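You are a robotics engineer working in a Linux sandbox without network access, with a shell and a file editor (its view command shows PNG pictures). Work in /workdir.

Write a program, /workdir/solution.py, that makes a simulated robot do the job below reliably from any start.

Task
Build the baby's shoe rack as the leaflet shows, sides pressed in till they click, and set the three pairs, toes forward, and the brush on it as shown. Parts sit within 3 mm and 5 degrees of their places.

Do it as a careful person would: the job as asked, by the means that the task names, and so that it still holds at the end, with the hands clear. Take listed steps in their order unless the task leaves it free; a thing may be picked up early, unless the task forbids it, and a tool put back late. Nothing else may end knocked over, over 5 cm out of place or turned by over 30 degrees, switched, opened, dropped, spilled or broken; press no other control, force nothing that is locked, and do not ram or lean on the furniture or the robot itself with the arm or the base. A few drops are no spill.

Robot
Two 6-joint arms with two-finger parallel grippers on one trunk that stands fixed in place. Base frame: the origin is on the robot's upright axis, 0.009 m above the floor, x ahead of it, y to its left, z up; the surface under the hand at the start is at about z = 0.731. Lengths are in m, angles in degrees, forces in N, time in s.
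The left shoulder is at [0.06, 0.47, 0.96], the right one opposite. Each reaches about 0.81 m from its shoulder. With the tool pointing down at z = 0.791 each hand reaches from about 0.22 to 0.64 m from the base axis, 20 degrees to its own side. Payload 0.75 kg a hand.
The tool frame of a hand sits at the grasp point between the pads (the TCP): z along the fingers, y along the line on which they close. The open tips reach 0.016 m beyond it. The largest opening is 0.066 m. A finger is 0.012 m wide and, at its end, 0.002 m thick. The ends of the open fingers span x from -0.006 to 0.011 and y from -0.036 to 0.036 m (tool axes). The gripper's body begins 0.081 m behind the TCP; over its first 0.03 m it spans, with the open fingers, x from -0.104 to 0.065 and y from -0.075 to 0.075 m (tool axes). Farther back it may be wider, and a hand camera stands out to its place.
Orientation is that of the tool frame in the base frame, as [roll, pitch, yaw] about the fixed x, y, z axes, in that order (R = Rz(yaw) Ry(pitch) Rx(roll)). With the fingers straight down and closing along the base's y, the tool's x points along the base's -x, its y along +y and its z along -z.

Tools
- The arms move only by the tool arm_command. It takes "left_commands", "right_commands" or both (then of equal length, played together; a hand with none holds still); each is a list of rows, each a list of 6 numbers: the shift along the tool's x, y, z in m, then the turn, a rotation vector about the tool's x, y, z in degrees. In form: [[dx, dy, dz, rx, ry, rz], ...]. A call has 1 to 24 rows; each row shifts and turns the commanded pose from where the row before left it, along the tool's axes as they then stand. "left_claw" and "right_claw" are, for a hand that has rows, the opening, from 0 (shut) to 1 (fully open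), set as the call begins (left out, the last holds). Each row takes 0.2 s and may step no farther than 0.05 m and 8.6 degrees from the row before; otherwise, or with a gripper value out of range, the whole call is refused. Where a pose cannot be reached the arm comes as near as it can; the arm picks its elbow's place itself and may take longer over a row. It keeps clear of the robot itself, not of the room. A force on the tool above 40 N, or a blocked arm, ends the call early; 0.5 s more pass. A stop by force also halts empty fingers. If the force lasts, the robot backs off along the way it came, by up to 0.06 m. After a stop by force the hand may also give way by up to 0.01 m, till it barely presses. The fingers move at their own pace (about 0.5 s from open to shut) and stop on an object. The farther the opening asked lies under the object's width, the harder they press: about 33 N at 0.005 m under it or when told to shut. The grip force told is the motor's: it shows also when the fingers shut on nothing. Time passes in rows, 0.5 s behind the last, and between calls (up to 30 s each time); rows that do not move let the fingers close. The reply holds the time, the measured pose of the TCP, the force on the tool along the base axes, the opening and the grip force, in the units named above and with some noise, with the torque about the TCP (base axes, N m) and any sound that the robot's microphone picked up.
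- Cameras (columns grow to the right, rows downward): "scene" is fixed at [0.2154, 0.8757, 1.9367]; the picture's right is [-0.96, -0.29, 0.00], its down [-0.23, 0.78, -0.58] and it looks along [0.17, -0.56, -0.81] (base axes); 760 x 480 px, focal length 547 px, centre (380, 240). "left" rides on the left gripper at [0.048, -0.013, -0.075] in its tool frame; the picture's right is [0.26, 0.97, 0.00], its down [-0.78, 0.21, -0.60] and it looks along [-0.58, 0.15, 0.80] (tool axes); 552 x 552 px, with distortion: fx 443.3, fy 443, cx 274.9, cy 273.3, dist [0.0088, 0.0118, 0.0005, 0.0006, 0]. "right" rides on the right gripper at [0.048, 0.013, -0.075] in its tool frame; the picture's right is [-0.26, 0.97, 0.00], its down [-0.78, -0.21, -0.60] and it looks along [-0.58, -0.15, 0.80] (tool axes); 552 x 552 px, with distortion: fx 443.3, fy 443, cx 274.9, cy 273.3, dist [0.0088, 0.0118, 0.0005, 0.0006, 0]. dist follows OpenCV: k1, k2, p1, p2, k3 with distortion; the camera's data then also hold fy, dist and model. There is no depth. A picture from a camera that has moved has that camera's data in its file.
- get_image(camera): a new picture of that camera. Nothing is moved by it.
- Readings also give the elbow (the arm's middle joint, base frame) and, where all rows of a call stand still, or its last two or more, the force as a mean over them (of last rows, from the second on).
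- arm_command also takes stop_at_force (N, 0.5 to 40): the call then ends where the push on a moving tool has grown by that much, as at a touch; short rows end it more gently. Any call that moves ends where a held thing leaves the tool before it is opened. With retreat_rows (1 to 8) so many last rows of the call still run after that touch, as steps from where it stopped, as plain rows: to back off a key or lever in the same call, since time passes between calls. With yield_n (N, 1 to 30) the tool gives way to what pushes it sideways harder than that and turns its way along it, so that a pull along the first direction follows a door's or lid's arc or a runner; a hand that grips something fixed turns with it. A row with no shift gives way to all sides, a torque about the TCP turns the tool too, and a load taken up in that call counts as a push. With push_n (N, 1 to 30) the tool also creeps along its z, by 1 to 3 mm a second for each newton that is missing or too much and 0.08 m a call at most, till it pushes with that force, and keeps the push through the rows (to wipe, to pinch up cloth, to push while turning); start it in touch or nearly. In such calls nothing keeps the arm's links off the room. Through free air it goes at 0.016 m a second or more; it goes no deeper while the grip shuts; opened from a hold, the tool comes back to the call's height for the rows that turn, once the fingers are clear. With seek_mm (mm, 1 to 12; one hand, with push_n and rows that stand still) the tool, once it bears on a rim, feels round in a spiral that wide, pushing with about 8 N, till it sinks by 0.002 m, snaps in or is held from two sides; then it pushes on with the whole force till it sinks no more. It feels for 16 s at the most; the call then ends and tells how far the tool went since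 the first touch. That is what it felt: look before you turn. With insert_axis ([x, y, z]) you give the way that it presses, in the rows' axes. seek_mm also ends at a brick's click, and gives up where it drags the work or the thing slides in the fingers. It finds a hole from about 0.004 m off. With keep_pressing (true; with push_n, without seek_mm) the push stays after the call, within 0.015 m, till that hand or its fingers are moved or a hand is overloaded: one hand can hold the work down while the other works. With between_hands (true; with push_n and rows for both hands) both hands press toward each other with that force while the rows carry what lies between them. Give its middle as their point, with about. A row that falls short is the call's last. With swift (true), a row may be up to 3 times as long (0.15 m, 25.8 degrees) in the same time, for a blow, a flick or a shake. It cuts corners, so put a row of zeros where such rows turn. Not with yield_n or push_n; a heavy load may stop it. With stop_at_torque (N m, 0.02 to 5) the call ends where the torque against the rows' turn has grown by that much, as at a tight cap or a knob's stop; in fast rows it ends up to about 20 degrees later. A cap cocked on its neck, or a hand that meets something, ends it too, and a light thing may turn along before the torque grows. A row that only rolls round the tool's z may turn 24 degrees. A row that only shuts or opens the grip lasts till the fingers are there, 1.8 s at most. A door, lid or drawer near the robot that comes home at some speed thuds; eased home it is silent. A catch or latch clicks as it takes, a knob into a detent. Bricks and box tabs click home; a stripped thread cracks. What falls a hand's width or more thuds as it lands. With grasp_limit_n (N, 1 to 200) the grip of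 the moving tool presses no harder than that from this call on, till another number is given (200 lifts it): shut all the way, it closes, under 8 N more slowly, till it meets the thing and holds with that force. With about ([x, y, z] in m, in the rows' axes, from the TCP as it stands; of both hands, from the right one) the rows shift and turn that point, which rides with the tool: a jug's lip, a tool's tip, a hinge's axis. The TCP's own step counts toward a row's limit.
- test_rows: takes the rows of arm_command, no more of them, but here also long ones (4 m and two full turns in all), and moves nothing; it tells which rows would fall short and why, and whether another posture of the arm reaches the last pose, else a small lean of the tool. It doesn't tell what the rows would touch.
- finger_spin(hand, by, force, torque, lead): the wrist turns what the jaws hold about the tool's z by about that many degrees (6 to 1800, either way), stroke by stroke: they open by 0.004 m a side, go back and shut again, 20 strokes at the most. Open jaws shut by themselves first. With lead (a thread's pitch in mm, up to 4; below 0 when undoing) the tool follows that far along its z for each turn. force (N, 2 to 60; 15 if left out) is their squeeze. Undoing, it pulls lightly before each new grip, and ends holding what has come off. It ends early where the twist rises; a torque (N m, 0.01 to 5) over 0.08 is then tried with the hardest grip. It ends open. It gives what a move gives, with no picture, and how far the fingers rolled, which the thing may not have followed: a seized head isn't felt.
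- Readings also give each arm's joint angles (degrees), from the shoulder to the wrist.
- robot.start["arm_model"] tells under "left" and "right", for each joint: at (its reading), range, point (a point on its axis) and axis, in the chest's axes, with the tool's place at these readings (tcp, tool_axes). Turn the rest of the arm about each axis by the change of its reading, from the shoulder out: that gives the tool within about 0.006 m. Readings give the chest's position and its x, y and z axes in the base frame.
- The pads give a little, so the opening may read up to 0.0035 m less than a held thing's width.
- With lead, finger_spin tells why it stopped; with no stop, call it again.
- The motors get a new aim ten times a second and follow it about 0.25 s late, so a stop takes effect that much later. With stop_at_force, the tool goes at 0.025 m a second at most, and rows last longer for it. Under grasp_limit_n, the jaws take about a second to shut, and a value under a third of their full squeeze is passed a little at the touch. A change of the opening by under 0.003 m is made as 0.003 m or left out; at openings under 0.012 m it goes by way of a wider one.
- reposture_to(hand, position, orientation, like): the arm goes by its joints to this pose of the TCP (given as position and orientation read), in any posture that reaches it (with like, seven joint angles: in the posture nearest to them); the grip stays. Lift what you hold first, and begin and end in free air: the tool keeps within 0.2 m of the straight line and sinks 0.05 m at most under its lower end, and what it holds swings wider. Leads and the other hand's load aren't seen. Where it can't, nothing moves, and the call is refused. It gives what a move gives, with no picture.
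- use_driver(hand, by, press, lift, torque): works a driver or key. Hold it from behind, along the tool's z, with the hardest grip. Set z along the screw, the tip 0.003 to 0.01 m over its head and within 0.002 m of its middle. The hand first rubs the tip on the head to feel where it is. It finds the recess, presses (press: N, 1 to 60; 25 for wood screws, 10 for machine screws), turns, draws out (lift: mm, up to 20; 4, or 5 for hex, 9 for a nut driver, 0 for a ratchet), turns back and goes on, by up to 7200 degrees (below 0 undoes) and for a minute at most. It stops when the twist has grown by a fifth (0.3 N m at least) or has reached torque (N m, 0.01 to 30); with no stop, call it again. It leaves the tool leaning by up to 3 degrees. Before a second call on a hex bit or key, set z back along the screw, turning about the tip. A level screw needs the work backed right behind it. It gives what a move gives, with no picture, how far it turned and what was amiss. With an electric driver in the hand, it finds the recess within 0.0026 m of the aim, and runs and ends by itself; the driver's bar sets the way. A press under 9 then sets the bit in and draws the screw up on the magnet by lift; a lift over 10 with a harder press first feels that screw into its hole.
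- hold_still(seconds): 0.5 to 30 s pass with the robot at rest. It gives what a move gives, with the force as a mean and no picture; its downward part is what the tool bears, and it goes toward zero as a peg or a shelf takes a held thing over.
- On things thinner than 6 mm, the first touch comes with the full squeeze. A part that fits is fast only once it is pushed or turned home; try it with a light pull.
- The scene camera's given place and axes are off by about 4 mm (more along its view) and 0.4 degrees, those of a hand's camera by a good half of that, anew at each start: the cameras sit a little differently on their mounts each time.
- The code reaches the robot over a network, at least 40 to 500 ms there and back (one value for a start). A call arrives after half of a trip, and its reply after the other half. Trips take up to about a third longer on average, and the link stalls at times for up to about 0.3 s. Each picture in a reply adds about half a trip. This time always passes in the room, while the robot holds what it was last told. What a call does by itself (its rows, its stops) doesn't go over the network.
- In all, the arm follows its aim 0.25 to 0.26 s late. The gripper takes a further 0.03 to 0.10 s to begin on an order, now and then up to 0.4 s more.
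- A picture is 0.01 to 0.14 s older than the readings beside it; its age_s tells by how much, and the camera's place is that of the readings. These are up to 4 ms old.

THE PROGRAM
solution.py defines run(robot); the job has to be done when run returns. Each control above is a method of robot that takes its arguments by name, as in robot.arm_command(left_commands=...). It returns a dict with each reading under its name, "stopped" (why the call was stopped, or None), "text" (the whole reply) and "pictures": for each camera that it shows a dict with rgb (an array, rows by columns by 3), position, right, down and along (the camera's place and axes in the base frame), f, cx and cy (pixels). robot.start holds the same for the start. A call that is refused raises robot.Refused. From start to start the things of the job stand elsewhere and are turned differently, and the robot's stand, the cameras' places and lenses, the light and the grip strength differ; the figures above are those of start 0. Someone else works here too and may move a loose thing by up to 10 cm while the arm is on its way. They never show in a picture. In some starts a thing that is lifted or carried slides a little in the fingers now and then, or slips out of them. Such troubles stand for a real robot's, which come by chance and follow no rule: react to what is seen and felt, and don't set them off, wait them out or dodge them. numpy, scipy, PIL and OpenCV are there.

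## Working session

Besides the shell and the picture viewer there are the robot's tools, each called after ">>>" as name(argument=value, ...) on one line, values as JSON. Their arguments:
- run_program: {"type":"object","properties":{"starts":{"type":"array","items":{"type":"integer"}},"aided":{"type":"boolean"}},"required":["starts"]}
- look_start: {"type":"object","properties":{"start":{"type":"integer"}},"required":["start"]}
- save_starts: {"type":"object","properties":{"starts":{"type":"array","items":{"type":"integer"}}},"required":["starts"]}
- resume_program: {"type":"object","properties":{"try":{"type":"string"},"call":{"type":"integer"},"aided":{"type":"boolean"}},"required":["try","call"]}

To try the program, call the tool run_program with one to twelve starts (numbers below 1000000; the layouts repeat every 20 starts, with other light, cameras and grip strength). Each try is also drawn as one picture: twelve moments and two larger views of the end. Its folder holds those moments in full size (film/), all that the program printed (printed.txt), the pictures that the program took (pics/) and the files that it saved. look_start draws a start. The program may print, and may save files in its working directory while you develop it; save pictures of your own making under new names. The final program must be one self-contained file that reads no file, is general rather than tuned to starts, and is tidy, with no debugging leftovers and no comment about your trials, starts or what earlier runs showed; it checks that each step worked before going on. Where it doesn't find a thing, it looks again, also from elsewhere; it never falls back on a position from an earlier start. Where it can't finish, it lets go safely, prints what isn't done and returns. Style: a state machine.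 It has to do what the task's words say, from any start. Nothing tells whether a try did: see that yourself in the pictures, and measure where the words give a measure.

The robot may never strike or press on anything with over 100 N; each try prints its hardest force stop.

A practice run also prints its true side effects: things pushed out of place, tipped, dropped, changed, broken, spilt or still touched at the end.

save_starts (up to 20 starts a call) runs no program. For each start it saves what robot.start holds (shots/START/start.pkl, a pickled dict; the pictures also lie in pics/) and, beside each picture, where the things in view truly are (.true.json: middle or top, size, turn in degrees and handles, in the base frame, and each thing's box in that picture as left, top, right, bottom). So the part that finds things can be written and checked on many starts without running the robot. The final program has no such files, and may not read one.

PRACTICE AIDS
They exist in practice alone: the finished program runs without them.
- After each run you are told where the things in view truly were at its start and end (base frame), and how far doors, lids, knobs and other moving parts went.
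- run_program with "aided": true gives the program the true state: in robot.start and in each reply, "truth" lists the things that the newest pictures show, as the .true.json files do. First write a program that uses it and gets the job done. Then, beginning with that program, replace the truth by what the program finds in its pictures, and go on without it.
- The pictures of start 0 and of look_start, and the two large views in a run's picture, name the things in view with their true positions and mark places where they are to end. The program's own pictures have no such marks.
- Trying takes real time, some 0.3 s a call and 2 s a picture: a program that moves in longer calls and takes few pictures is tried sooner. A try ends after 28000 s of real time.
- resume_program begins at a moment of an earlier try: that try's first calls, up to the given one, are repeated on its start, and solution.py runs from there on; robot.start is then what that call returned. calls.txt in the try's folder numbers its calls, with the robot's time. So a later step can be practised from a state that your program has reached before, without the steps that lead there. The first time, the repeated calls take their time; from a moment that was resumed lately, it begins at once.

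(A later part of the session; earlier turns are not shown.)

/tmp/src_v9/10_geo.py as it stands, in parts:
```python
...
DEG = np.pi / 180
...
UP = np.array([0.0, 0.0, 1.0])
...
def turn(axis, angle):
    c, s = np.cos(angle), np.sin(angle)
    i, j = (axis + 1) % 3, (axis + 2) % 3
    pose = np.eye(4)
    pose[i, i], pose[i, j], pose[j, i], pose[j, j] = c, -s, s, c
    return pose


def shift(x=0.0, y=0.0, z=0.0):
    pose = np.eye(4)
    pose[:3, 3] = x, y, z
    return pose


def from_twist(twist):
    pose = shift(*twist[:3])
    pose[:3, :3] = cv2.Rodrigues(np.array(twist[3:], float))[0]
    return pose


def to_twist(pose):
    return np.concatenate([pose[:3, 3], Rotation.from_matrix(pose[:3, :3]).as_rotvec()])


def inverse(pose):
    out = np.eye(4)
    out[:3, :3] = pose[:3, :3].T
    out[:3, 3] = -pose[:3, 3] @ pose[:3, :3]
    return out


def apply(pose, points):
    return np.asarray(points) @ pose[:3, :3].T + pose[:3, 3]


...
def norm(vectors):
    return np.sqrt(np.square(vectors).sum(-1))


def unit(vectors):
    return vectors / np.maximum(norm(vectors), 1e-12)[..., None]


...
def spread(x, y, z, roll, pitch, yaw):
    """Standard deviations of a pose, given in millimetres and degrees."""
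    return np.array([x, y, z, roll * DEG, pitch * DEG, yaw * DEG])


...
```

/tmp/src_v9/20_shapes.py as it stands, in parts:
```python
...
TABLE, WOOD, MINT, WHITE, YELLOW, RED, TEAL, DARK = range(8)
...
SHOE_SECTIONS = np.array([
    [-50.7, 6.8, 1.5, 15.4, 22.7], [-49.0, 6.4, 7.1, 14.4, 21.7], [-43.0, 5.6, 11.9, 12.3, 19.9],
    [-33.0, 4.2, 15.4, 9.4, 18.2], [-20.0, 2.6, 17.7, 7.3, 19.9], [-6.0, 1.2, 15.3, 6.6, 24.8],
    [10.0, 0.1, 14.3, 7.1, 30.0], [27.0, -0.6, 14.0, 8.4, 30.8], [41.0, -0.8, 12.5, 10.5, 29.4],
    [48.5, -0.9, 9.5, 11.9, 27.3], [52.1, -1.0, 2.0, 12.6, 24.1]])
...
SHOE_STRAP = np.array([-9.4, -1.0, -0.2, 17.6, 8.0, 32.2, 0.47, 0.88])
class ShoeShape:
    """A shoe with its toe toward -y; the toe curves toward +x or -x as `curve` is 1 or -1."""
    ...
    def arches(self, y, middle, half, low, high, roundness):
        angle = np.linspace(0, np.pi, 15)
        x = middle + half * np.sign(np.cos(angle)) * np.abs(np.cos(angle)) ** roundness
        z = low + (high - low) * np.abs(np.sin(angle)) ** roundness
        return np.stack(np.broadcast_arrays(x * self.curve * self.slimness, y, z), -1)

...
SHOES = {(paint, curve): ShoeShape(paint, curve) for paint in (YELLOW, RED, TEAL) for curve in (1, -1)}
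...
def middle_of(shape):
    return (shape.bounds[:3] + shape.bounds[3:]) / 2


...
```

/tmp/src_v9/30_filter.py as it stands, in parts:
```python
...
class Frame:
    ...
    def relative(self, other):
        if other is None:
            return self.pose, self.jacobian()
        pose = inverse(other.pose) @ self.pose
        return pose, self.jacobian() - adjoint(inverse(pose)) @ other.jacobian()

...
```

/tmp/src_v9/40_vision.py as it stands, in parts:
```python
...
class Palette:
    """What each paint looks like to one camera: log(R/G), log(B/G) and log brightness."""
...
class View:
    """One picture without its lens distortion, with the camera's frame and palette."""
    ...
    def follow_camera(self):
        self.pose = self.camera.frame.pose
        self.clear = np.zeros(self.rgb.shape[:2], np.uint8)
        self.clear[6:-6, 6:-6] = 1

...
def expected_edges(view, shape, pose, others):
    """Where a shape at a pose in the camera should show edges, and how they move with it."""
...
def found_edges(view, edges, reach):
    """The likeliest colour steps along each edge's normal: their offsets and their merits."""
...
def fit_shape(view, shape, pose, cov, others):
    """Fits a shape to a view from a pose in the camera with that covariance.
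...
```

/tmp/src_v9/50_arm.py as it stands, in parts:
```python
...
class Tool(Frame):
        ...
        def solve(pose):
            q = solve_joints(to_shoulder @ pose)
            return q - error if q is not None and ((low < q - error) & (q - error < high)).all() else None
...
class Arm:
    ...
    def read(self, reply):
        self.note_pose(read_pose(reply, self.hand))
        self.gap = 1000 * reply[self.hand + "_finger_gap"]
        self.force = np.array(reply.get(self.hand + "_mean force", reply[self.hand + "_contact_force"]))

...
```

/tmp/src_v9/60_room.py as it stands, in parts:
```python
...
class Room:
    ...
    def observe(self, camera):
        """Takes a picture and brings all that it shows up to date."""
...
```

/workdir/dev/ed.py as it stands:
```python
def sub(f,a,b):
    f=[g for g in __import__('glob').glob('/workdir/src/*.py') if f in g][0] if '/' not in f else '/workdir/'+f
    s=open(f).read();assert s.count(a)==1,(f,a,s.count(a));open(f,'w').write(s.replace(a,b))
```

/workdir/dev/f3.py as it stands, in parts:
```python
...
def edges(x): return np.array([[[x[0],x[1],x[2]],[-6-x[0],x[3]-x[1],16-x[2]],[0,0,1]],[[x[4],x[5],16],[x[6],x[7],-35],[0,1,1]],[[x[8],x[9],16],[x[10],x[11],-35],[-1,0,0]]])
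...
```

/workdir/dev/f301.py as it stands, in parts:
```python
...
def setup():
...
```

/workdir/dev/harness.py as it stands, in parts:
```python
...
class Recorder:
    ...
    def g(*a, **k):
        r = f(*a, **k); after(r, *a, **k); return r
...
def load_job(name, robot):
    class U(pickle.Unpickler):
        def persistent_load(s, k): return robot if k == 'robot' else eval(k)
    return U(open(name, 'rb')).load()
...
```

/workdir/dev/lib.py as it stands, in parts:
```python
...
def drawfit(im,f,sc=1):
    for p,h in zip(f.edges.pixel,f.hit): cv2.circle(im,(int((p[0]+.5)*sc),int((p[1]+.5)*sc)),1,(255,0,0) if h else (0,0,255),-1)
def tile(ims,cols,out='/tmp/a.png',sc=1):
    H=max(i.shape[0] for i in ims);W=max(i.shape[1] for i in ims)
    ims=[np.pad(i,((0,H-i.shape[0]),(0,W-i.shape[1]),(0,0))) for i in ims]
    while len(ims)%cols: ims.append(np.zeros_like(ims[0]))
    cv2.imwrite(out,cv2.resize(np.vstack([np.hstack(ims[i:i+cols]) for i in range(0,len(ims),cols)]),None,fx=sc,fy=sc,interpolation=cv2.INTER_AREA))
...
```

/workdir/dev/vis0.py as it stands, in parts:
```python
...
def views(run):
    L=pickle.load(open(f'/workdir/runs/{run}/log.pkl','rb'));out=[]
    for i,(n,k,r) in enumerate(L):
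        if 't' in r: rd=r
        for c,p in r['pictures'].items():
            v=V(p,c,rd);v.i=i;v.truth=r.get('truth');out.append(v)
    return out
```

View /tmp/a.png

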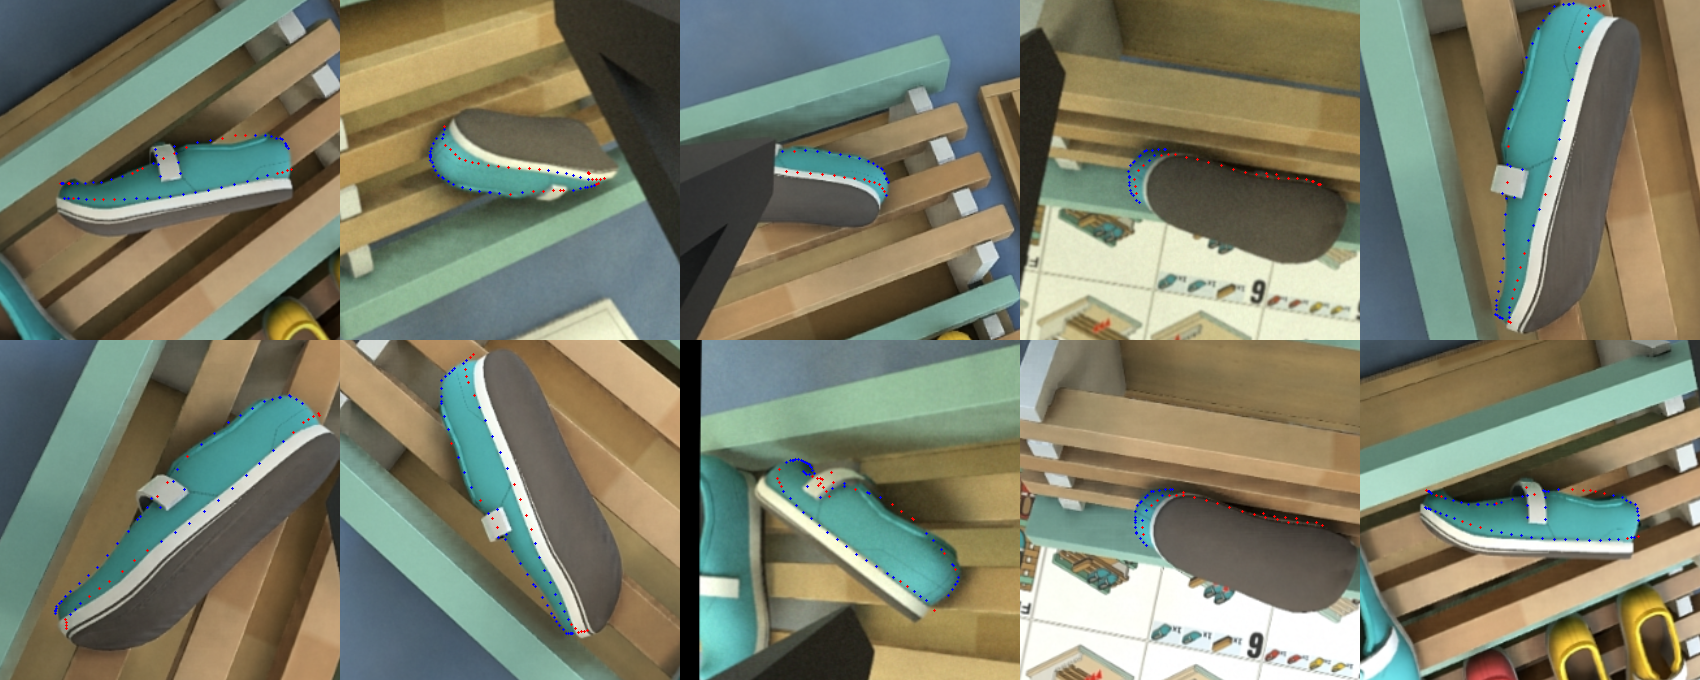

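```bash
cd /workdir/dev; ls; grep -l "SHOE_SECTIONS" *.py; diff <(cat /tmp/src_v9/*.py) <(cat ../src/*.py) | head -40; python3 - <<E
import cv2,numpy as np
d='/workdir/runs/045_start301/pics/'
def crop(f,c,r):
    im=np.pad(cv2.imread(d+f),((200,200),(200,200),(0,0)));return cv2.resize(im[c[1]+200-r:c[1]+200+r,c[0]+200-r:c[0]+200+r],(560,560),interpolation=cv2.INTER_CUBIC)
ims=[crop('1181_left.png',(365,410),100),crop('1066_left.png',(265,405),105),crop('1164_right.png',(120,180),100),crop('1166_left.png',(300,390),110),crop('1207_left.png',(165,420),160),crop('1016_right.png',(300,110),170)]
cv2.imwrite('/tmp/a.png',np.vstack([np.hstack(ims[:3]),np.hstack(ims[3:])]))
E
```

```text
a1.py
a2.py
above.npy
b1.py
b2.py
b3.py
ba4.pkl
base0.py
crop.py
d1.py
d2.py
d3.py
e1.py
e2.py
e3.py
e4.py
ed.py
end41.txt
ev.py
ev2.py
ev3.py
f1.py
f2.py
f3.py
f301.py
final.py
fing.npy
g1.py
g2.py
g301.py
geo0.py
h1.py
h301.py
harness.py
hy_006_start12_left.npy
hy_006_start12_right.npy
hy_006_start2_left.npy
hy_006_start2_right.npy
hy_006_start7_left.npy
hy_006_start7_right.npy
j1.py
j2.py
j3.py
j4.py
j5.py
j6.py
j7.py
k1.py
k2.py
k3.py
k_006_start12.pkl
k_006_start2.pkl
k_006_start7.pkl
kin0.py
l2.py
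lay.py
lib.py
lo1.py
look0.py
m1.py
mk.sh
mont.py
n.sh
n2.py
p1.py
p2.pkl
p2.py
p3.py
plot.py
poses4.pkl
pu1.py
q1.py
q2.py
r1.py
r2.py
r3.py
rect.py
run_body.py
run_dev.py
run_drag.py
run_drop.py
run_ik.py
run_lim.py
run_rec.py
run_self.py
run_slip.py
run_survey.py
s1.py
s2.py
s3.py
s4.py
sc1.py
sc2.py
sheet.py
t.sh
t1.py
t2.py
t3.py
t4.py
t5.py
t6.py
tb.py
tr.py
tt.py
v.py
v_006_start12.pkl
v_006_start2.pkl
v_006_start7.pkl
vis0.py
w1.py
x1.py
x2.py
s2.py
1337,1338c1337,1338
< def anneal(novelties, shape, poses, steps, count):
<     """The best pose that a swarm finds from the given ones, and its rating; things tend to lie low."""
---
> def anneal(room, novelties, shape, poses, steps, count):
>     """The best pose that a swarm finds from the given ones, and its rating; things tend to lie close on others."""
1340c1340
<     half = (shape.bounds[3:] - shape.bounds[:3]) / 2
---
>     half, ground = (shape.bounds[3:] - shape.bounds[:3]) / 2, Obstacles([(TABLE_TOP, np.eye(4)), *room.solids()])
1343,1344c1343,1344
<         rating = rate_poses(novelties, shape, poses)
<         elite = poses[np.argsort(0.005 * (poses @ middle)[:, 2, 3] - rating)[:count // 10]]
---
>         rating, height = rate_poses(novelties, shape, poses), ground.distance((poses @ middle)[:, :3, 3])
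>         elite = poses[np.argsort(0.005 * np.abs(height - half.min()) - rating)[:count // 10]]
1366c1366
<     pose, rating = anneal(novelties, shape, poses, (9, 7, 5, 4, 3, 2, 1.5), 300)
---
>     pose, rating = anneal(room, novelties, shape, poses, (9, 7, 5, 4, 3, 2, 1.5), 300)
1411c1411
<         starts = [anneal(novelties, shape, pose[None] @ way, (4, 3, 2.5, 2, 1.5, 1, 0.7), 80)[0] for way in turns]
---
>         starts = [anneal(room, novelties, shape, pose[None] @ way, (4, 3, 2.5, 2, 1.5, 1, 0.7), 80)[0] for way in turns]
```

View /tmp/a.png

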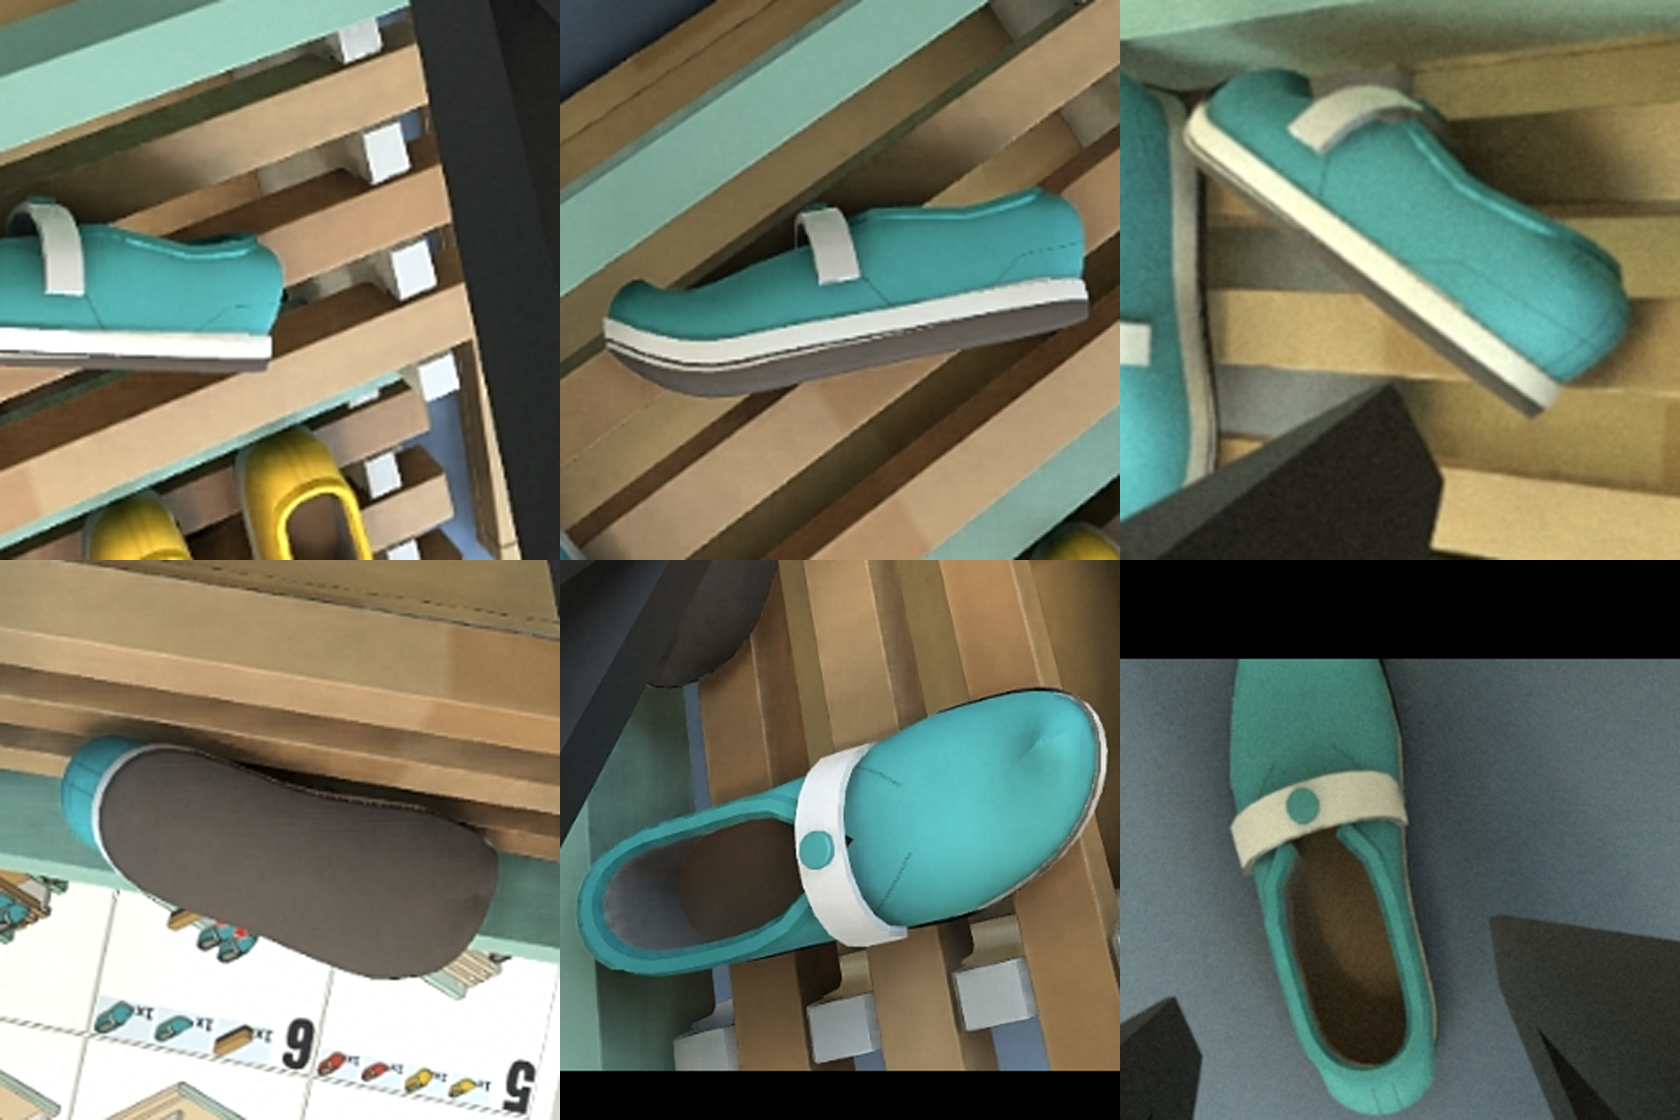

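```bash
cd /workdir/dev; cat s2.py; echo ----; cat s1.py | head -40; echo ----; grep -h "FOUND shoe" ../runs/*/notes.txt | grep -v "face 0" | wc -l; grep "FOUND shoe" ../runs/*/notes.txt | grep -v "face 0" | cut -c1-150; grep "NOT FOUND" ../runs/0[34]*/notes.txt | cut -c1-150 | head -20
```

```text
from lib import *
import lib
shoes=[]
for run in ('006_start2','006_start7','006_start12'):
    VS,tr=pickle.load(open(f'v_{run}.pkl','rb'));vs=[]
    for i,h,p,pose,clear in VS:
        if i>401: v=View(p,Record(frame=Record(pose=pose),palette=Palette()));v.clear=clear;vs.append(v)
    sh=sorted([t for t in tr if t['name']=='pram shoe'],key=lambda t:np.linalg.norm(np.array(t['centre'][:2])-[0.4,-0.4]))
    for t in sh[:2]:
        c=np.array(t['centre'])*1e3;c[2]=15
        mine=[v for v in vs if norm(v.pixels(apply(inverse(v.pose),c))-275)<80];best=[]
        for key,S in SHOES.items():
            for fl in (0,180):
                P=shift(c[0],c[1])@turn(2,(t['yaw']+fl)*DEG)@shift(-2*key[1]);f=fit_shape(mine[0],S,inverse(mine[0].pose)@P,np.diag(spread(1,1,.1,.1,.1,2)**2),[])
                best.append((f.quality,key,fl,P@from_twist(f.twist)))
        best.sort(key=lambda b:-b[0]);print(run,len(mine),[(round(b[0],2),)+b[1:3] for b in best[:3]]);shoes.append([best[0][1],best[0][3],mine,shift(c[0],c[1])@turn(2,(t['yaw']+best[0][2])*DEG)])
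x0=np.r_[SHOE_SECTIONS.ravel(),SHOE_STRAP];x=x0.copy();n=len(x);sig=np.r_[np.tile([.01,1.5,2,2,3],11),2,2,1,2,.1,3,.2,.2];sig[[0,50]]=.3;sig[[2,52]]=.1;sig[61]=.03
def mk(x,key): lib.SHOE_SECTIONS=x[:55].reshape(11,5);lib.SHOE_STRAP=x[55:];return ShoeShape(*key)
def verts(S): return np.vstack([S.grid.reshape(-1,3),S.strap.reshape(-1,3)])
D2=[]
for c,w in((1,300),(3,30),(4,15),(2,3)):
  y=x0[:55:5]
  for i in range(1,10):
    r=np.zeros(n+18);a,b=1/(y[i]-y[i-1]),1/(y[i+1]-y[i]);r[[5*i-5+c,5*i+c,5*i+5+c]]=np.array([a,-a-b,b])*w*(.1 if c in(2,4) and i in(1,9) else 1);D2.append(r)
D2=np.array(D2)
for it in range(14):
    H=np.diag(np.r_[1/sig**2,np.ones(18)*.1])+D2.T@D2;g=np.r_[(x0-x)/sig**2,np.zeros(18)]-D2.T@D2@np.r_[x,np.zeros(18)];q=[];ims=[]
    for j,(key,P,vs,P0) in enumerate(shoes):
        dV=np.array([verts(mk(x+1e-4*e,key)) for e in np.eye(n)]);S=mk(x,key);V=verts(S);dV=(dV-V)/1e-4
        sl=slice(n+3*j,n+3*j+3);W=np.array([30,30,30/DEG**2]);H[sl,sl]+=np.diag(W);g[sl]+=W*to_twist(inverse(P)@P0@shift(-2*key[1]))[[0,1,5]]
        for v in vs:
            f=fit_shape(v,S,inverse(v.pose)@P,np.zeros((6,6)),[]);e=f.edges;k=norm(e.point[:,None]-V).argmin(1)
            off,mer=found_edges(v,e,8 if it<5 else 4);b=(mer/(1+(off/(5 if it<5 else 2))**2)).argmax(1);r=off[range(len(b)),b];w=mer[range(len(b)),b]/(1+(r/(3 if it<7 else 1))**2)*.3
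            J=np.zeros((len(r),n+18));J[:,:n]=np.einsum('pki,ki->kp',dV[:,k],e.motion[:,:3]);J[:,sl]=e.motion[:,[0,1,5]]
            H+=J.T*w@J;g+=J.T*w@r;q.append((f.share,np.median(abs(r))))
            im=cv2.resize(v.rgb[:,:,::-1].astype('u1'),None,fx=1.2,fy=1.2);drawfit(im,f,1.2);ims.append(im[140:520,140:520])
    d=np.linalg.solve(H,g);x+=d[:n]
    for j,s in enumerate(shoes): a=d[n+3*j:n+3*j+3];s[1]=s[1]@shift(a[0],a[1])@turn(2,a[2])
print(np.mean(q,0));print(x[:55].reshape(11,5).round(1).tolist(),x[55:].round(2).tolist())
for s in shoes: print(s[0],fmt(to_twist(inverse(s[3])@s[1])))
tile([ims[j] for j in (1,2,3,4,5,10,12,23)],4)
for key,P,vs,P0 in shoes:
    o=[]
    for v in vs:
        a=[fit_shape(v,mk(x,(key[0],c)),inverse(v.pose)@P@shift(2*(key[1]-c))@turn(2,(key[1]-c)*.06),np.diag(spread(3,3,.1,.1,.1,4)**2),[]).quality for c in (key[1],-key[1])];o.append('%.2f/%.2f'%tuple(a))
    print(*o)

----
from vis0 import *
ims=[]
for run in ('006_start2','006_start7'):
  vs=views(run)
  for k,v in enumerate(vs[112:]):
    im=cv2.resize(v.rgb[110:430,115:435,::-1],None,fx=.8,fy=.8);cv2.putText(im,str(k+112),(3,12),0,.4,(0,0,255));ims.append(im)
ims=ims[:30]
cv2.imwrite('/tmp/a.png',np.vstack([np.hstack(ims[i:i+6]) for i in range(0,30,6)]))
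----
0
../runs/031_start122/notes.txt:[985] NOT FOUND shoe [470.73 63.15 153.65 0.42 2.01 -66.5 ] face 0
../runs/046_start301/notes.txt:[1090] NOT FOUND shoe [477. 102.65 158.29 0.6 -0.41 124.59] face 0
../runs/046_start301/notes.txt:[1123] NOT FOUND shoe [477.01 102.66 158.29 0.6 -0.41 124.59] face 0
```

```bash
cd /workdir/dev; grep "== hand_over" ../runs/*/notes.txt | cut -c9-140 | awk '{print $1,$6,$7}' | sort | uniq | head -50; grep -h "FOUND shoe\|FOUND brush" ../runs/*/notes.txt | awk '{print}' | cut -c1-100 | awk '$6>5 || $7>5' | head -20; grep -v "view\|home\|rack" ../runs/046_start301/notes.txt | awk -F'[][]' '$2>1065 && $2<1150' | cut -c1-160; cat run_drop.py
```

```text
031_start104/notes.txt:[117] side 3
031_start104/notes.txt:[127] side 3
031_start104/notes.txt:[566] slat 10
031_start111/notes.txt:[532] slat 6
031_start120/notes.txt:[189] slat 7
031_start122/notes.txt:[1198] brush 19
031_start122/notes.txt:[1239] brush 19
031_start122/notes.txt:[505] rail 12
031_start122/notes.txt:[611] rail 11
032_start141/notes.txt:[93] brush 19
032_start145/notes.txt:[240] slat 5
032_start149/notes.txt:[453] slat 7
033_start156/notes.txt:[1272] brush 19
033_start156/notes.txt:[1302] brush 19
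033_start156/notes.txt:[471] slat 9
042_start232/notes.txt:[275] slat 6
044_start255/notes.txt:[543] rail 11
[758] FOUND shoe [459.95 27.88 106.02 -3.11 -12. 63.09] face 0
[929] FOUND shoe [ 451.48 -128.91 12.47 21.88 -7.12 35.25] face 0
[1183] FOUND brush [392.55 -24.53 26. 129.15 125.38 -0. ] face 2
[985] NOT FOUND shoe [470.73 63.15 153.65 0.42 2.01 -66.5 ] face 0
[1023] FOUND shoe [471.09 53.36 100.4 0. 0. -62.75] face 0
[1198] FOUND brush [ 390.15 -150.61 26. -150.11 99.33 0. ] face 2
[93] FOUND brush [637.17 123.84 11. 45.14 81.55 -45.14] face 1
[810] FOUND shoe [367.76 -60.29 45.4 0. 0. -79.04] face 0
[1272] FOUND brush [ 478.87 -502.67 9.86 -19.6 81.6 22.61] face 1
[656] FOUND shoe [346.9 28.04 45.4 0. 0. 103.37] face 0
[1090] NOT FOUND shoe [477. 102.65 158.29 0.6 -0.41 124.59] face 0
[1123] NOT FOUND shoe [477.01 102.66 158.29 0.6 -0.41 124.59] face 0
[1136] FOUND shoe [454.5 91.13 100.4 0. 0. 126.31] face 0
[1073] take at grasp [-0.89 0.27 -2.69 -0.32 0.11 0.22] [ 0.97 -0.66 0.82]
[1074] closed 26.00 of 28.50
[1075] in hand [ 0.65 -1.09 -2.46 0.04 -0.55 -0.11] 1.43 gap 26.00
[1076] EXTRA {'stopped': 'stopped in row 8 (left hand): the held thing left the tool; the commanded pose is now the measured one', 'stopped in row 8 (left hand)
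[1076] TROUBLE pick the left arm was stopped: stopped in row 8 (left hand): the held thing left the tool; the commanded pose is now the measured one
[1079] == search t=1717
[1084] rough shoe [361.19 248.76 28.98] 0.36264405
[1090] rough shoe [ 393.1 -266.85 4.25] 0.33361822
[1090] finds (0.39 0.54 True) (0.34 0.60 False) (0.28 0.43 False)
[1090] NOT FOUND shoe [477. 102.65 158.29 0.6 -0.41 124.59] face 0
[1090] == search t=1737
[1123] rough shoe [409.93 55.42 20.68] 0.04703423
[1123] rough shoe [414.58 63.17 26.41] 0.05089815
[1123] finds (0.01 0.00 False) (0.01 0.00 False) (0.01 0.00 False)
[1123] NOT FOUND shoe [477.01 102.66 158.29 0.6 -0.41 124.59] face 0
[1123] == search t=1822
[1130] rough shoe [479.8 21.45 15.84] 0.13696365
[1136] rough shoe [454.99 91.89 98.42] 1.1162208
[1136] finds (0.67 0.85 False) (0.67 0.84 False) (0.62 0.85 True)
[1136] FOUND shoe [454.5 91.13 100.4 0. 0. 126.31] face 0
[1136] == carry t=1855 cpu=107 shoe 18 left lean10 roll0 at[ 0. 12. 11.] cost 0.11 from [455. 91. 100.] SLOT [-74. 54. 100.]
def toss(room, part, roll, height, spot):
    how = takes_of(room, part)[0]; arm = how.arm; take(part, how); lift(arm); rng = room.random; lw = leeway_of(arm); solve = arm.tool.solver()
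    for i in range(6000):
        q = solve(shift(*spot + rng.normal(0, 10 + i / 80, 2), height + i / 50) @ turn(2, rng.uniform(0, 6.3)) @ turn(long_axis(part.shape), rng.choice([-1, 1]) * roll * DEG * (1 - i / 9000)) @ inverse(part.local))
        if q is not None and lw(q) > 15 and route(arm, q): break
    travel(arm, q); part.attach(None); arm.held = None; arm.grip(OPEN, 6); part.known = False; rise(arm)
def run(robot):
    rec = REC[0] = Recorder(robot)
    try:
        job = load_job('/workdir/runs/' + RESUME, rec); rec.base = int(RESUME[-8:-4]); upgrade(job); room = job.room
        for i, roll, height, spot in DROPS:
            part = room.parts[i]
            try:
                toss(room, part, roll, height, np.array(spot) if spot else part.pose[:2, 3])
                views = sweep(room, [], norm(MAP - part.pose[:2, 3]) < 170, 6); t = time.process_time()
                pose = rough_pose(room, [Novelty(room, v) for v in views], part.shape); t = time.process_time() - t
                job.views = views + look_round(room, apply(part.pose if pose is None else pose, skin(part.shape)))
                job.truth = [x for x in rec.log[-1][2]['truth'] if part.shape.name in x['name'].split()[-1]]; job.lost = i; save_job(job, f'drop{rec.base + len(rec.log):04d}.pkl')
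                N = [Novelty(room, v) for v in job.views]; pose = rough_pose(room, N, part.shape)
                f = max(turned_finds(room, N, part.shape, pose), key=lambda f: f.quality + f.rating / 4); c = apply(f.pose, corners(part.shape.bounds).mean(0))
                tr = min(job.truth, key=lambda x: norm(np.array(x['centre'][:2]) * 1e3 - c[:2]), default={})
                print(rec.base + len(rec.log), part.shape.name, apply(inverse(room.base.pose), c).round(), 'tilt', round(np.degrees(np.arccos(f.pose[2, 2]))), round(f.share, 2), round(f.rating, 2), 'true', tr.get('centre'), tr.get('tilt'), 'cpu', round(t))
                part.settle(None, f.pose, spread(1, 1, 1, 2, 2, 2))
            except (Trouble, IndexError) as t: print(i, t); job.recover()
    except Exception: print(traceback.format_exc()[-600:])
    finally: pickle.dump(rec.log, open('log.pkl', 'wb'))
```

```bash
cd /workdir/dev; ls ../runs/*/drop*.pkl | wc -l; for f in ../runs/02[0-9]_*/printed.txt ../runs/03*/printed.txt; do grep -H "tilt" $f; done | cut -c9-150 | grep shoe; grep -l "meet" ../runs/*/notes.txt | head -30; cat d3.py | head -30; cat run_rec.py
```

```text
3
029_start109/printed.txt:90 shoe [ 230. -407.  762.] tilt 1 0.88 1.39 true [0.229, -0.408, 0.762] 0 cpu 1
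029_start109/printed.txt:118 shoe [ 539. -414.  761.] tilt 0 0.87 1.59 true [0.539, -0.414, 0.762] 0 cpu 1
../runs/015_start6/notes.txt
../runs/020_start6/notes.txt
../runs/031_start104/notes.txt
../runs/031_start111/notes.txt
../runs/031_start120/notes.txt
../runs/031_start122/notes.txt
../runs/032_start141/notes.txt
../runs/032_start145/notes.txt
../runs/032_start149/notes.txt
../runs/033_start150/notes.txt
../runs/033_start156/notes.txt
../runs/042_start231/notes.txt
../runs/042_start232/notes.txt
../runs/044_start255/notes.txt
from lib import *
R=Room(Replay('008_start0'))
for a in R.arms: a.reposture(a.rest)
v=R.shoot(R.scene);im=np.uint8(v.rgb[:,:,::-1]*(.6+.4*v.clear[...,None])).copy()
for pair in R.candidates([v],PLINTH,np.eye(4),4):
    for P in pair:
        f=fit_shape(v,PLINTH,inverse(v.pose)@P,np.diag((LYING * [8, 8, 1500, 1, 1, 3])**2),[]);print(P[:2,3],heading(P)/DEG,f and (f.share,f.quality,f.count));f and drawfit(im,f)
v.chance([0]);C=np.array([[120,100,80],[100,170,220],[160,230,160],[255,255,255],[0,255,255],[0,0,255],[200,200,0],[0,0,0]])
tile([im,np.uint8(v.chances/255@C)],2)
def run(robot):
    rec = REC[0] = Recorder(robot)
    try:
        if RESUME:
            job, state = load_job('/workdir/runs/' + RESUME, rec), "recover"
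            rec.base = int(RESUME[-8:-4]); upgrade(job)
        else: job, state = Job(rec), "start"
        n = 0
        while state:
            if state == "choose":
                save_job(job, f'job{rec.base + len(rec.log):04d}.pkl'); n += 1
                if n > MOVES: break
            last = state
            try: state = getattr(job, state)()
            except Trouble as t:
                note('TROUBLE', state, t); state = job.after_trouble(state)
                if job.troubles >= 22: state = None
            if last == 'choose' and state in ('approach', 'carry', 'hand_over'):
                m = job.move; g = m.take.grasp
                note('==', m.kind, f't={rec.t:.0f} cpu={time.process_time():.0f}', m.part.shape.name, job.room.parts.index(m.part), m.take.arm.hand, gdesc(g), 'cost', m.cost, 'from', m.part.pose[:3, 3].round(), 'SLOT' if m.slot else 'to', (m.goal if m.slot else m.leave.pose)[:3, 3].round())
            elif state in ('survey', 'search', 'give_back', 'seat', 'review', 'unload'): note('==', state, f't={rec.t:.0f}')
        print('placed', sum(bool(p.slot) for p in job.room.pieces), 'moves', sum(p.moves for p in job.room.pieces), 'troubles', job.troubles)
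        save_job(job, 'end.pkl'); rec.get_image(camera='scene')
    except Exception: print(traceback.format_exc()[-200:]); note(traceback.format_exc()[-900:])
    finally:
        pickle.dump(rec.log, open('log.pkl', 'wb'))
```

```bash
cd /workdir/dev; nproc; cat > sd1.py <<'E'
from lib import *
import lib
from scipy.optimize import least_squares
from multiprocessing import Pool
lib.note=lambda *a:None
Y=[-110,-78,-46,-14,20,52,84,116];BAR=np.array([[0,y,(29.4,84.4)[i//4]+8*(i%4==3)] for i,y in enumerate(Y)])
def one(d):
    if 'placed 17' not in open(d+'/printed.txt').read(): return
    L=pickle.load(open(d+'/log.pkl','rb'));T=L[-1][2]['truth']
    fs=sorted(glob.glob(d+'/pics/*.png'),key=lambda f:int(f.split('/')[-1].split('_')[0]))[3:];idx=[i for i,l in enumerate(L) if l[2]['pictures']]
    if len(fs)!=len(idx): print(d,len(fs),len(idx));return
    F=dict(zip(idx,fs))
    class Rb:
        def get_image(s,camera): return {'pictures':{camera:{**L[s.i][2]['pictures'][camera],'rgb':cv2.imread(F[s.i])[:,:,::-1]}}}
    rb=Rb();R=load_job(d+'/end.pkl',rb).room;P=[t for t in T if 'plinth' in t['name']]
    c=np.array(P[0]['centre'])*1e3;pts=lambda ks:np.array([t['centre'] for t in T if any(k in t['name'] for k in ks)]).reshape(-1,3)*1e3
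    loc=lambda p,v:(p-c-[*v[:2],0])@turn(2,np.radians(P[0]['yaw']+v[2]))[:3,:3]
    def err(p,G): e=p[:,None]-G;return e[range(len(p)),norm(e).argmin(1)]
    v=least_squares(lambda v:np.r_[err(loc(pts(['slat','rail']),v),BAR).ravel(),v*1.5],[0,0,0],loss='cauchy').x;S=loc(pts(['pram']),v)+[0,0,8];yw=[t['yaw']-P[0]['yaw']-v[2] for t in T if 'pram' in t['name']]
    N=open(d+'/notes.txt').read();last=int(re.findall(r'\[(\d+)\] PLACED',N)[-1]);views=[]
    for i in idx:
        cam=L[i][1].get('camera')
        if i>=last-2 and cam!='scene':
            j=max(k for k in range(i) if 'left_position' in L[k][2])
            for a in R.arms: a.read(L[j][2])
            rb.i=i;w=R.observe(R.arms[cam=='right'].camera);w.follow_camera()
            views.append(dict(pic=rb.get_image(cam)['pictures'][cam],pose=inverse(R.plinth.pose)@w.pose,clear=w.clear,mean=w.camera.palette.mean.copy()))
    shoes=[]
    for p in R.pieces:
        if p.shape.name=='shoe':
            Lp=p.relative(R.plinth)[0];k=norm(S-apply(Lp,middle_of(p.shape))).argmin();tr=shift(*S[k,:2],p.slot.poses[0][2,3])@turn(2,((yw[k]+90)%180-90)*DEG)@shift(*-middle_of(p.shape)[:2])
            shoes.append(((p.shape.paint,p.shape.curve),Lp,tr if norm((tr-Lp)[:3,3])<5 else Lp))
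    bodies=[(p.shape.name.upper(),p.relative(R.plinth)[0]) for p in [R.plinth]+R.pieces if p.shape.name!='shoe']
    return views,shoes,bodies
D=[x for x in Pool(4).map(one,sorted(glob.glob('/workdir/runs/04[246]_*'))) if x];pickle.dump(D,open('/tmp/shoe_data.pkl','wb'));print(len(D),[len(x[0]) for x in D])
E
time python3 sd1.py
```

```text
2
25 [5, 5, 3, 6, 4, 6, 5, 5, 5, 4, 3, 4, 5, 5, 5, 4, 6, 5, 4, 7, 5, 5, 5, 5, 5]
real	0m9.323s
user	0m17.111s
sys	0m0.765s
```

```bash
cd /workdir/dev; grep -c "SOLE_SECTIONS" ../src/20_shapes.py; python3 - <<'E'
from ed import sub
sub('20_shapes','''# Its strap: both y''','''# The white band round its sole, in the same form.
SOLE_SECTIONS = np.array([
    [-52.3, 6.8, 1.5, 8.0, 13.0], [-50.5, 6.4, 7.5, 7.0, 12.0], [-44.0, 5.6, 12.9, 5.0, 10.0],
    [-33.0, 4.2, 16.4, 3.0, 8.0], [-20.0, 2.6, 18.7, 1.5, 6.8], [-6.0, 1.2, 16.3, 1.5, 6.6],
    [10.0, 0.1, 14.3, 1.5, 6.6], [27.0, -0.6, 14.0, 1.5, 6.6], [40.0, -0.8, 12.5, 1.5, 6.6],
    [47.0, -0.9, 8.5, 1.5, 6.6], [50.5, -1.0, 2.0, 1.5, 6.6]])
# Its strap: both y''')
sub('20_shapes','''        sections = [np.interp(steps, range(len(column)), column) for column in SHOE_SECTIONS.T]
        self.grid = self.arches(*np.array(sections)[:, :, None], SHOE_STRAP[6])
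''','''        upper, sole = (np.array([np.interp(steps, range(len(column)), column) for column in sections.T])[:, :, None]
                       for sections in (SHOE_SECTIONS, SOLE_SECTIONS))
        self.grid = self.arches(*upper, SHOE_STRAP[6])
        rims = [self.arches(*sole[:3], level, level, 1) for level in sole[3:]]
        self.band = np.array([np.vstack([rim[:, 0], rim[::-1, -1]]) for rim in rims])
''')
sub('20_shapes','''        """The rim of the coloured upper as the eye sees it, and the edges of the strap."""
''','''        """The rim of the coloured upper as the eye sees it, and the edges of the strap and of the sole's band."""
''')
sub('20_shapes','''            pieces.append((point, np.cross(out, eye - point), out, self.paint))
        for side in (0, -1):
            seen, welt = facing[:, side] > 0, self.grid[:, side]
            pieces.append((welt[seen], np.gradient(welt, axis=0)[seen], self.normal[seen, side] - UP, self.paint))
''','''            seen = ~self.behind_sole(point, eye)
            pieces.append((point[seen], np.cross(out, eye - point)[seen], out[seen], self.paint))
        if unit(eye)[2] > 0.45:
            for side in (0, -1):
                seen, welt = facing[:, side] > 0, self.grid[:, side]
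                pieces.append((welt[seen], np.gradient(welt, axis=0)[seen], self.normal[seen, side] - UP, self.paint))
        else:
            for rim, sign in zip(self.band, (-1, 1)):
                along = unit(np.gradient(rim, axis=0))
                seen = (np.cross(along, self.curve * UP) * unit(eye - rim)).sum(1) > 0.3
                pieces.append((rim[seen], along[seen], rim[seen] * 0 + sign * UP, WHITE))
''')
sub('20_shapes','''    def outline(self, eye):
        """The rim of the coloured upper''','''    def behind_sole(self, points, eye):
        """Which points of the upper are hidden by the sole."""
        if eye[2] > 0:
            return np.zeros(len(points), bool)
        x, y, _ = (points + (eye - points) * (points[:, 2:] - 4) / (points[:, 2:] - eye[2])).T
        middle, half = (np.interp(y, SOLE_SECTIONS[:, 0], SOLE_SECTIONS[:, i], -9, -9) for i in (1, 2))
        return np.abs(x - self.curve * middle) < half + 1

    def outline(self, eye):
        """The rim of the coloured upper''')
E
cat > sd2.py <<'E'
from f301 import *
import lib
lib.note=lambda *a:None
def mkview(d):
    pal=Palette();pal.mean=d['mean'];v=View(d['pic'],Record(frame=Record(pose=d['pose']),palette=pal));v.clear=d['clear'];return v
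def data(runs):
    items=[]
    for views,shoes,bodies in pickle.load(open('/tmp/shoe_data.pkl','rb'))[runs]:
        vs=[mkview(d) for d in views]
        for key,own,tr in shoes:
            B=[(getattr(lib,n),p) for n,p in bodies]+[(SHOES[k],p) for k,p,_ in shoes if k!=key]
            items.append(Record(key=key,P=own.copy(),true=tr,views=[(v,[(s,inverse(v.pose)@p) for s,p in B]) for v in vs],up=True))
    return items
if __name__=='__main__':
  job,R,shoe,V=setup();items=data(np.s_[::3])
  items.append(Record(key=(TEAL,-1),P=np.load('/tmp/true301.npy'),true=None,up=False,views=[(V[n],R.bodies(V[n])) for n in(1066,1068,1074,1135,1149,1151,1153,1157,1162,1164,1166,1181)]))
  x0=np.r_[SHOE_SECTIONS.ravel(),SOLE_SECTIONS.ravel(),SHOE_STRAP];x=x0.copy();n=len(x)
  sig=np.r_[np.tile([.01,.5,.5,1.5,3],11),np.tile([.01,.7,1,1.5,1.5],11),1,1,.5,1,3,2,.1,.1];sig[[0,50,55,105]]=.5;sig[[2,52,57,107]]=.1;sig[116]=.03
  def mk(x,key): lib.SHOE_SECTIONS=x[:55].reshape(11,5);lib.SOLE_SECTIONS=x[55:110].reshape(11,5);lib.SHOE_STRAP=x[110:];return ShoeShape(*key)
  def verts(S): return np.vstack([S.grid.reshape(-1,3),S.strap.reshape(-1,3),S.band.reshape(-1,3)])
  m=n+6*len(items);D2=[]
  for o,ws in((0,((1,300),(3,30),(4,15),(2,3))),(55,((1,300),(3,60),(4,60),(2,6)))):
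   for c,w in ws:
    y=x0[o:o+55:5]
    for i in range(1,10):
      r=np.zeros(m);a,b=1/(y[i]-y[i-1]),1/(y[i+1]-y[i]);r[[o+5*i-5+c,o+5*i+c,o+5*i+5+c]]=np.array([a,-a-b,b])*w*(.1 if (c==2 or c==4 and not o) and i in(1,9) else 1);D2.append(r)
  for i in range(10): r=np.zeros(m);r[[58+5*i,59+5*i,63+5*i,64+5*i]]=np.array([1,-1,-1,1])*10;D2.append(r)
  for i in range(11): r=np.zeros(m);r[[1+5*i,56+5*i]]=5,-5;D2.append(r)
  for i in range(5,10): r=np.zeros(m);r[[58+5*i,63+5*i]]=10,-10;D2.append(r)
  D2=np.array(D2)
  for it in range(12):
    H=np.diag(np.r_[1/sig**2,np.ones(m-n)*.01])+D2.T@D2;g=np.r_[(x0-x)/sig**2,np.zeros(m-n)]-D2.T@D2@np.r_[x,np.zeros(m-n)];q={True:[],False:[]};ims=[]
    DV={c:(np.array([verts(mk(x+1e-4*e,(TEAL,c))) for e in np.eye(n)])-verts(mk(x,(TEAL,c))))/1e-4 for c in(1,-1)}
    for j,s in enumerate(items):
        S=mk(x,s.key);Vt=verts(S);dV=DV[s.key[1]];sl=np.arange(n+6*j,n+6*j+6);ix=np.r_[:n,sl]
        if s.up: W=1/spread(.35,.35,.1,.1,.2,.35)**2;H[sl,sl]+=W;g[sl]+=W*to_twist(inverse(s.P)@s.true)
        for v,B in s.views:
            f=fit_shape(v,S,inverse(v.pose)@s.P,np.zeros((6,6)),B)
            if not f: continue
            e=expected_edges(v,S,inverse(v.pose)@s.P,B);k=norm(e.point[:,None]-Vt).argmin(1);wide=it<5 and not s.up
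            off,mer=found_edges(v,e,8 if wide else 4);b=(mer/(1+(off/(5 if wide else 2))**2)).argmax(1);r=off[range(len(b)),b];w=mer[range(len(b)),b]/(1+(r/(3 if wide else 1.3))**2)*(.08 if s.up else .4)
            J=np.hstack([np.einsum('pki,ki->kp',dV[:,k],e.motion[:,:3]),e.motion])
            H[np.ix_(ix,ix)]+=J.T*w@J;g[ix]+=J.T*w@r;q[s.up].append((f.share,np.median(abs(r))))
            if not s.up:
                im=cv2.resize(np.uint8(v.rgb[:,:,::-1]),None,fx=1.1,fy=1.1);drawfit(im,f,1.1);c=(f.edges.pixel.mean(0)*1.1).astype(int);im=np.pad(im,((140,140),(140,140),(0,0)));ims.append(im[c[1]:c[1]+280,c[0]:c[0]+280])
    d=np.linalg.solve(H,g);x+=d[:n]
    for j,s in enumerate(items): s.P=s.P@from_twist(d[n+6*j:n+6*j+6])
    if it%4==0 or it==11: print(it,len(q[True]),np.mean(q[True],0),np.mean(q[False],0))
  print(np.array(q[False])[:,0]);print(np.hstack([x[:55].reshape(11,5),x[55:110].reshape(11,5)]).round(1),x[110:].round(2));np.save('/tmp/shoe_x.npy',x);np.save('/tmp/true301b.npy',items[-1].P)
  print(inverse(R.plinth.pose)@items[-1].P);tile(ims,6)
E
time python3 sd2.py
```

```text
0
0 202 [0.724 0.866] [0.781 1.644]
4 203 [0.682 0.844] [0.864 0.848]
8 203 [0.671 0.847] [0.862 0.68 ]
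11 203 [0.668 0.845] [0.859 0.657]
[0.771 0.785 0.893 0.967 0.954 0.901 0.867 0.766 0.889 0.799 0.952 0.769]
[[-50.2   6.7   1.5  12.6  22.6 -52.3   6.4   1.5   5.9  10.3]
 [-49.    6.5   7.2  12.2  21.  -50.5   6.2   9.1   5.7  10.1]
 [-43.    5.8  11.6  10.9  19.8 -44.    5.6  13.2   5.1   9.5]
 [-33.    4.6  15.3   9.   18.8 -33.    4.6  16.3   4.    8.4]
 [-20.    3.2  17.4   7.6  21.2 -20.    3.4  18.6   3.2   7.6]
 [ -6.    1.8  14.9   7.2  25.2  -6.    2.1  18.2   2.7   7.1]
 [ 10.    0.6  15.3   7.5  28.9  10.    0.9  16.9   2.6   7. ]
 [ 27.   -0.5  14.4   8.6  29.2  27.   -0.3  16.1   2.6   7. ]
 [ 41.   -1.2  12.7  10.4  27.7  40.   -1.2  12.8   2.7   7.1]
 [ 48.5  -1.5   9.   11.6  26.1  47.   -1.7   8.3   2.6   7.1]
 [ 52.5  -1.7   2.   12.2  22.8  49.8  -1.9   2.    2.6   7. ]] [-9.45 -1.   -0.08 17.77  8.19 31.31  0.48  0.9 ]
[[  0.225   0.888   0.402  12.322]
 [  0.333  -0.458   0.824  62.252]
 [  0.916  -0.051  -0.398 120.002]
 [  0.      0.      0.      1.   ]]
real	0m23.715s
user	0m43.868s
sys	0m0.348s
```

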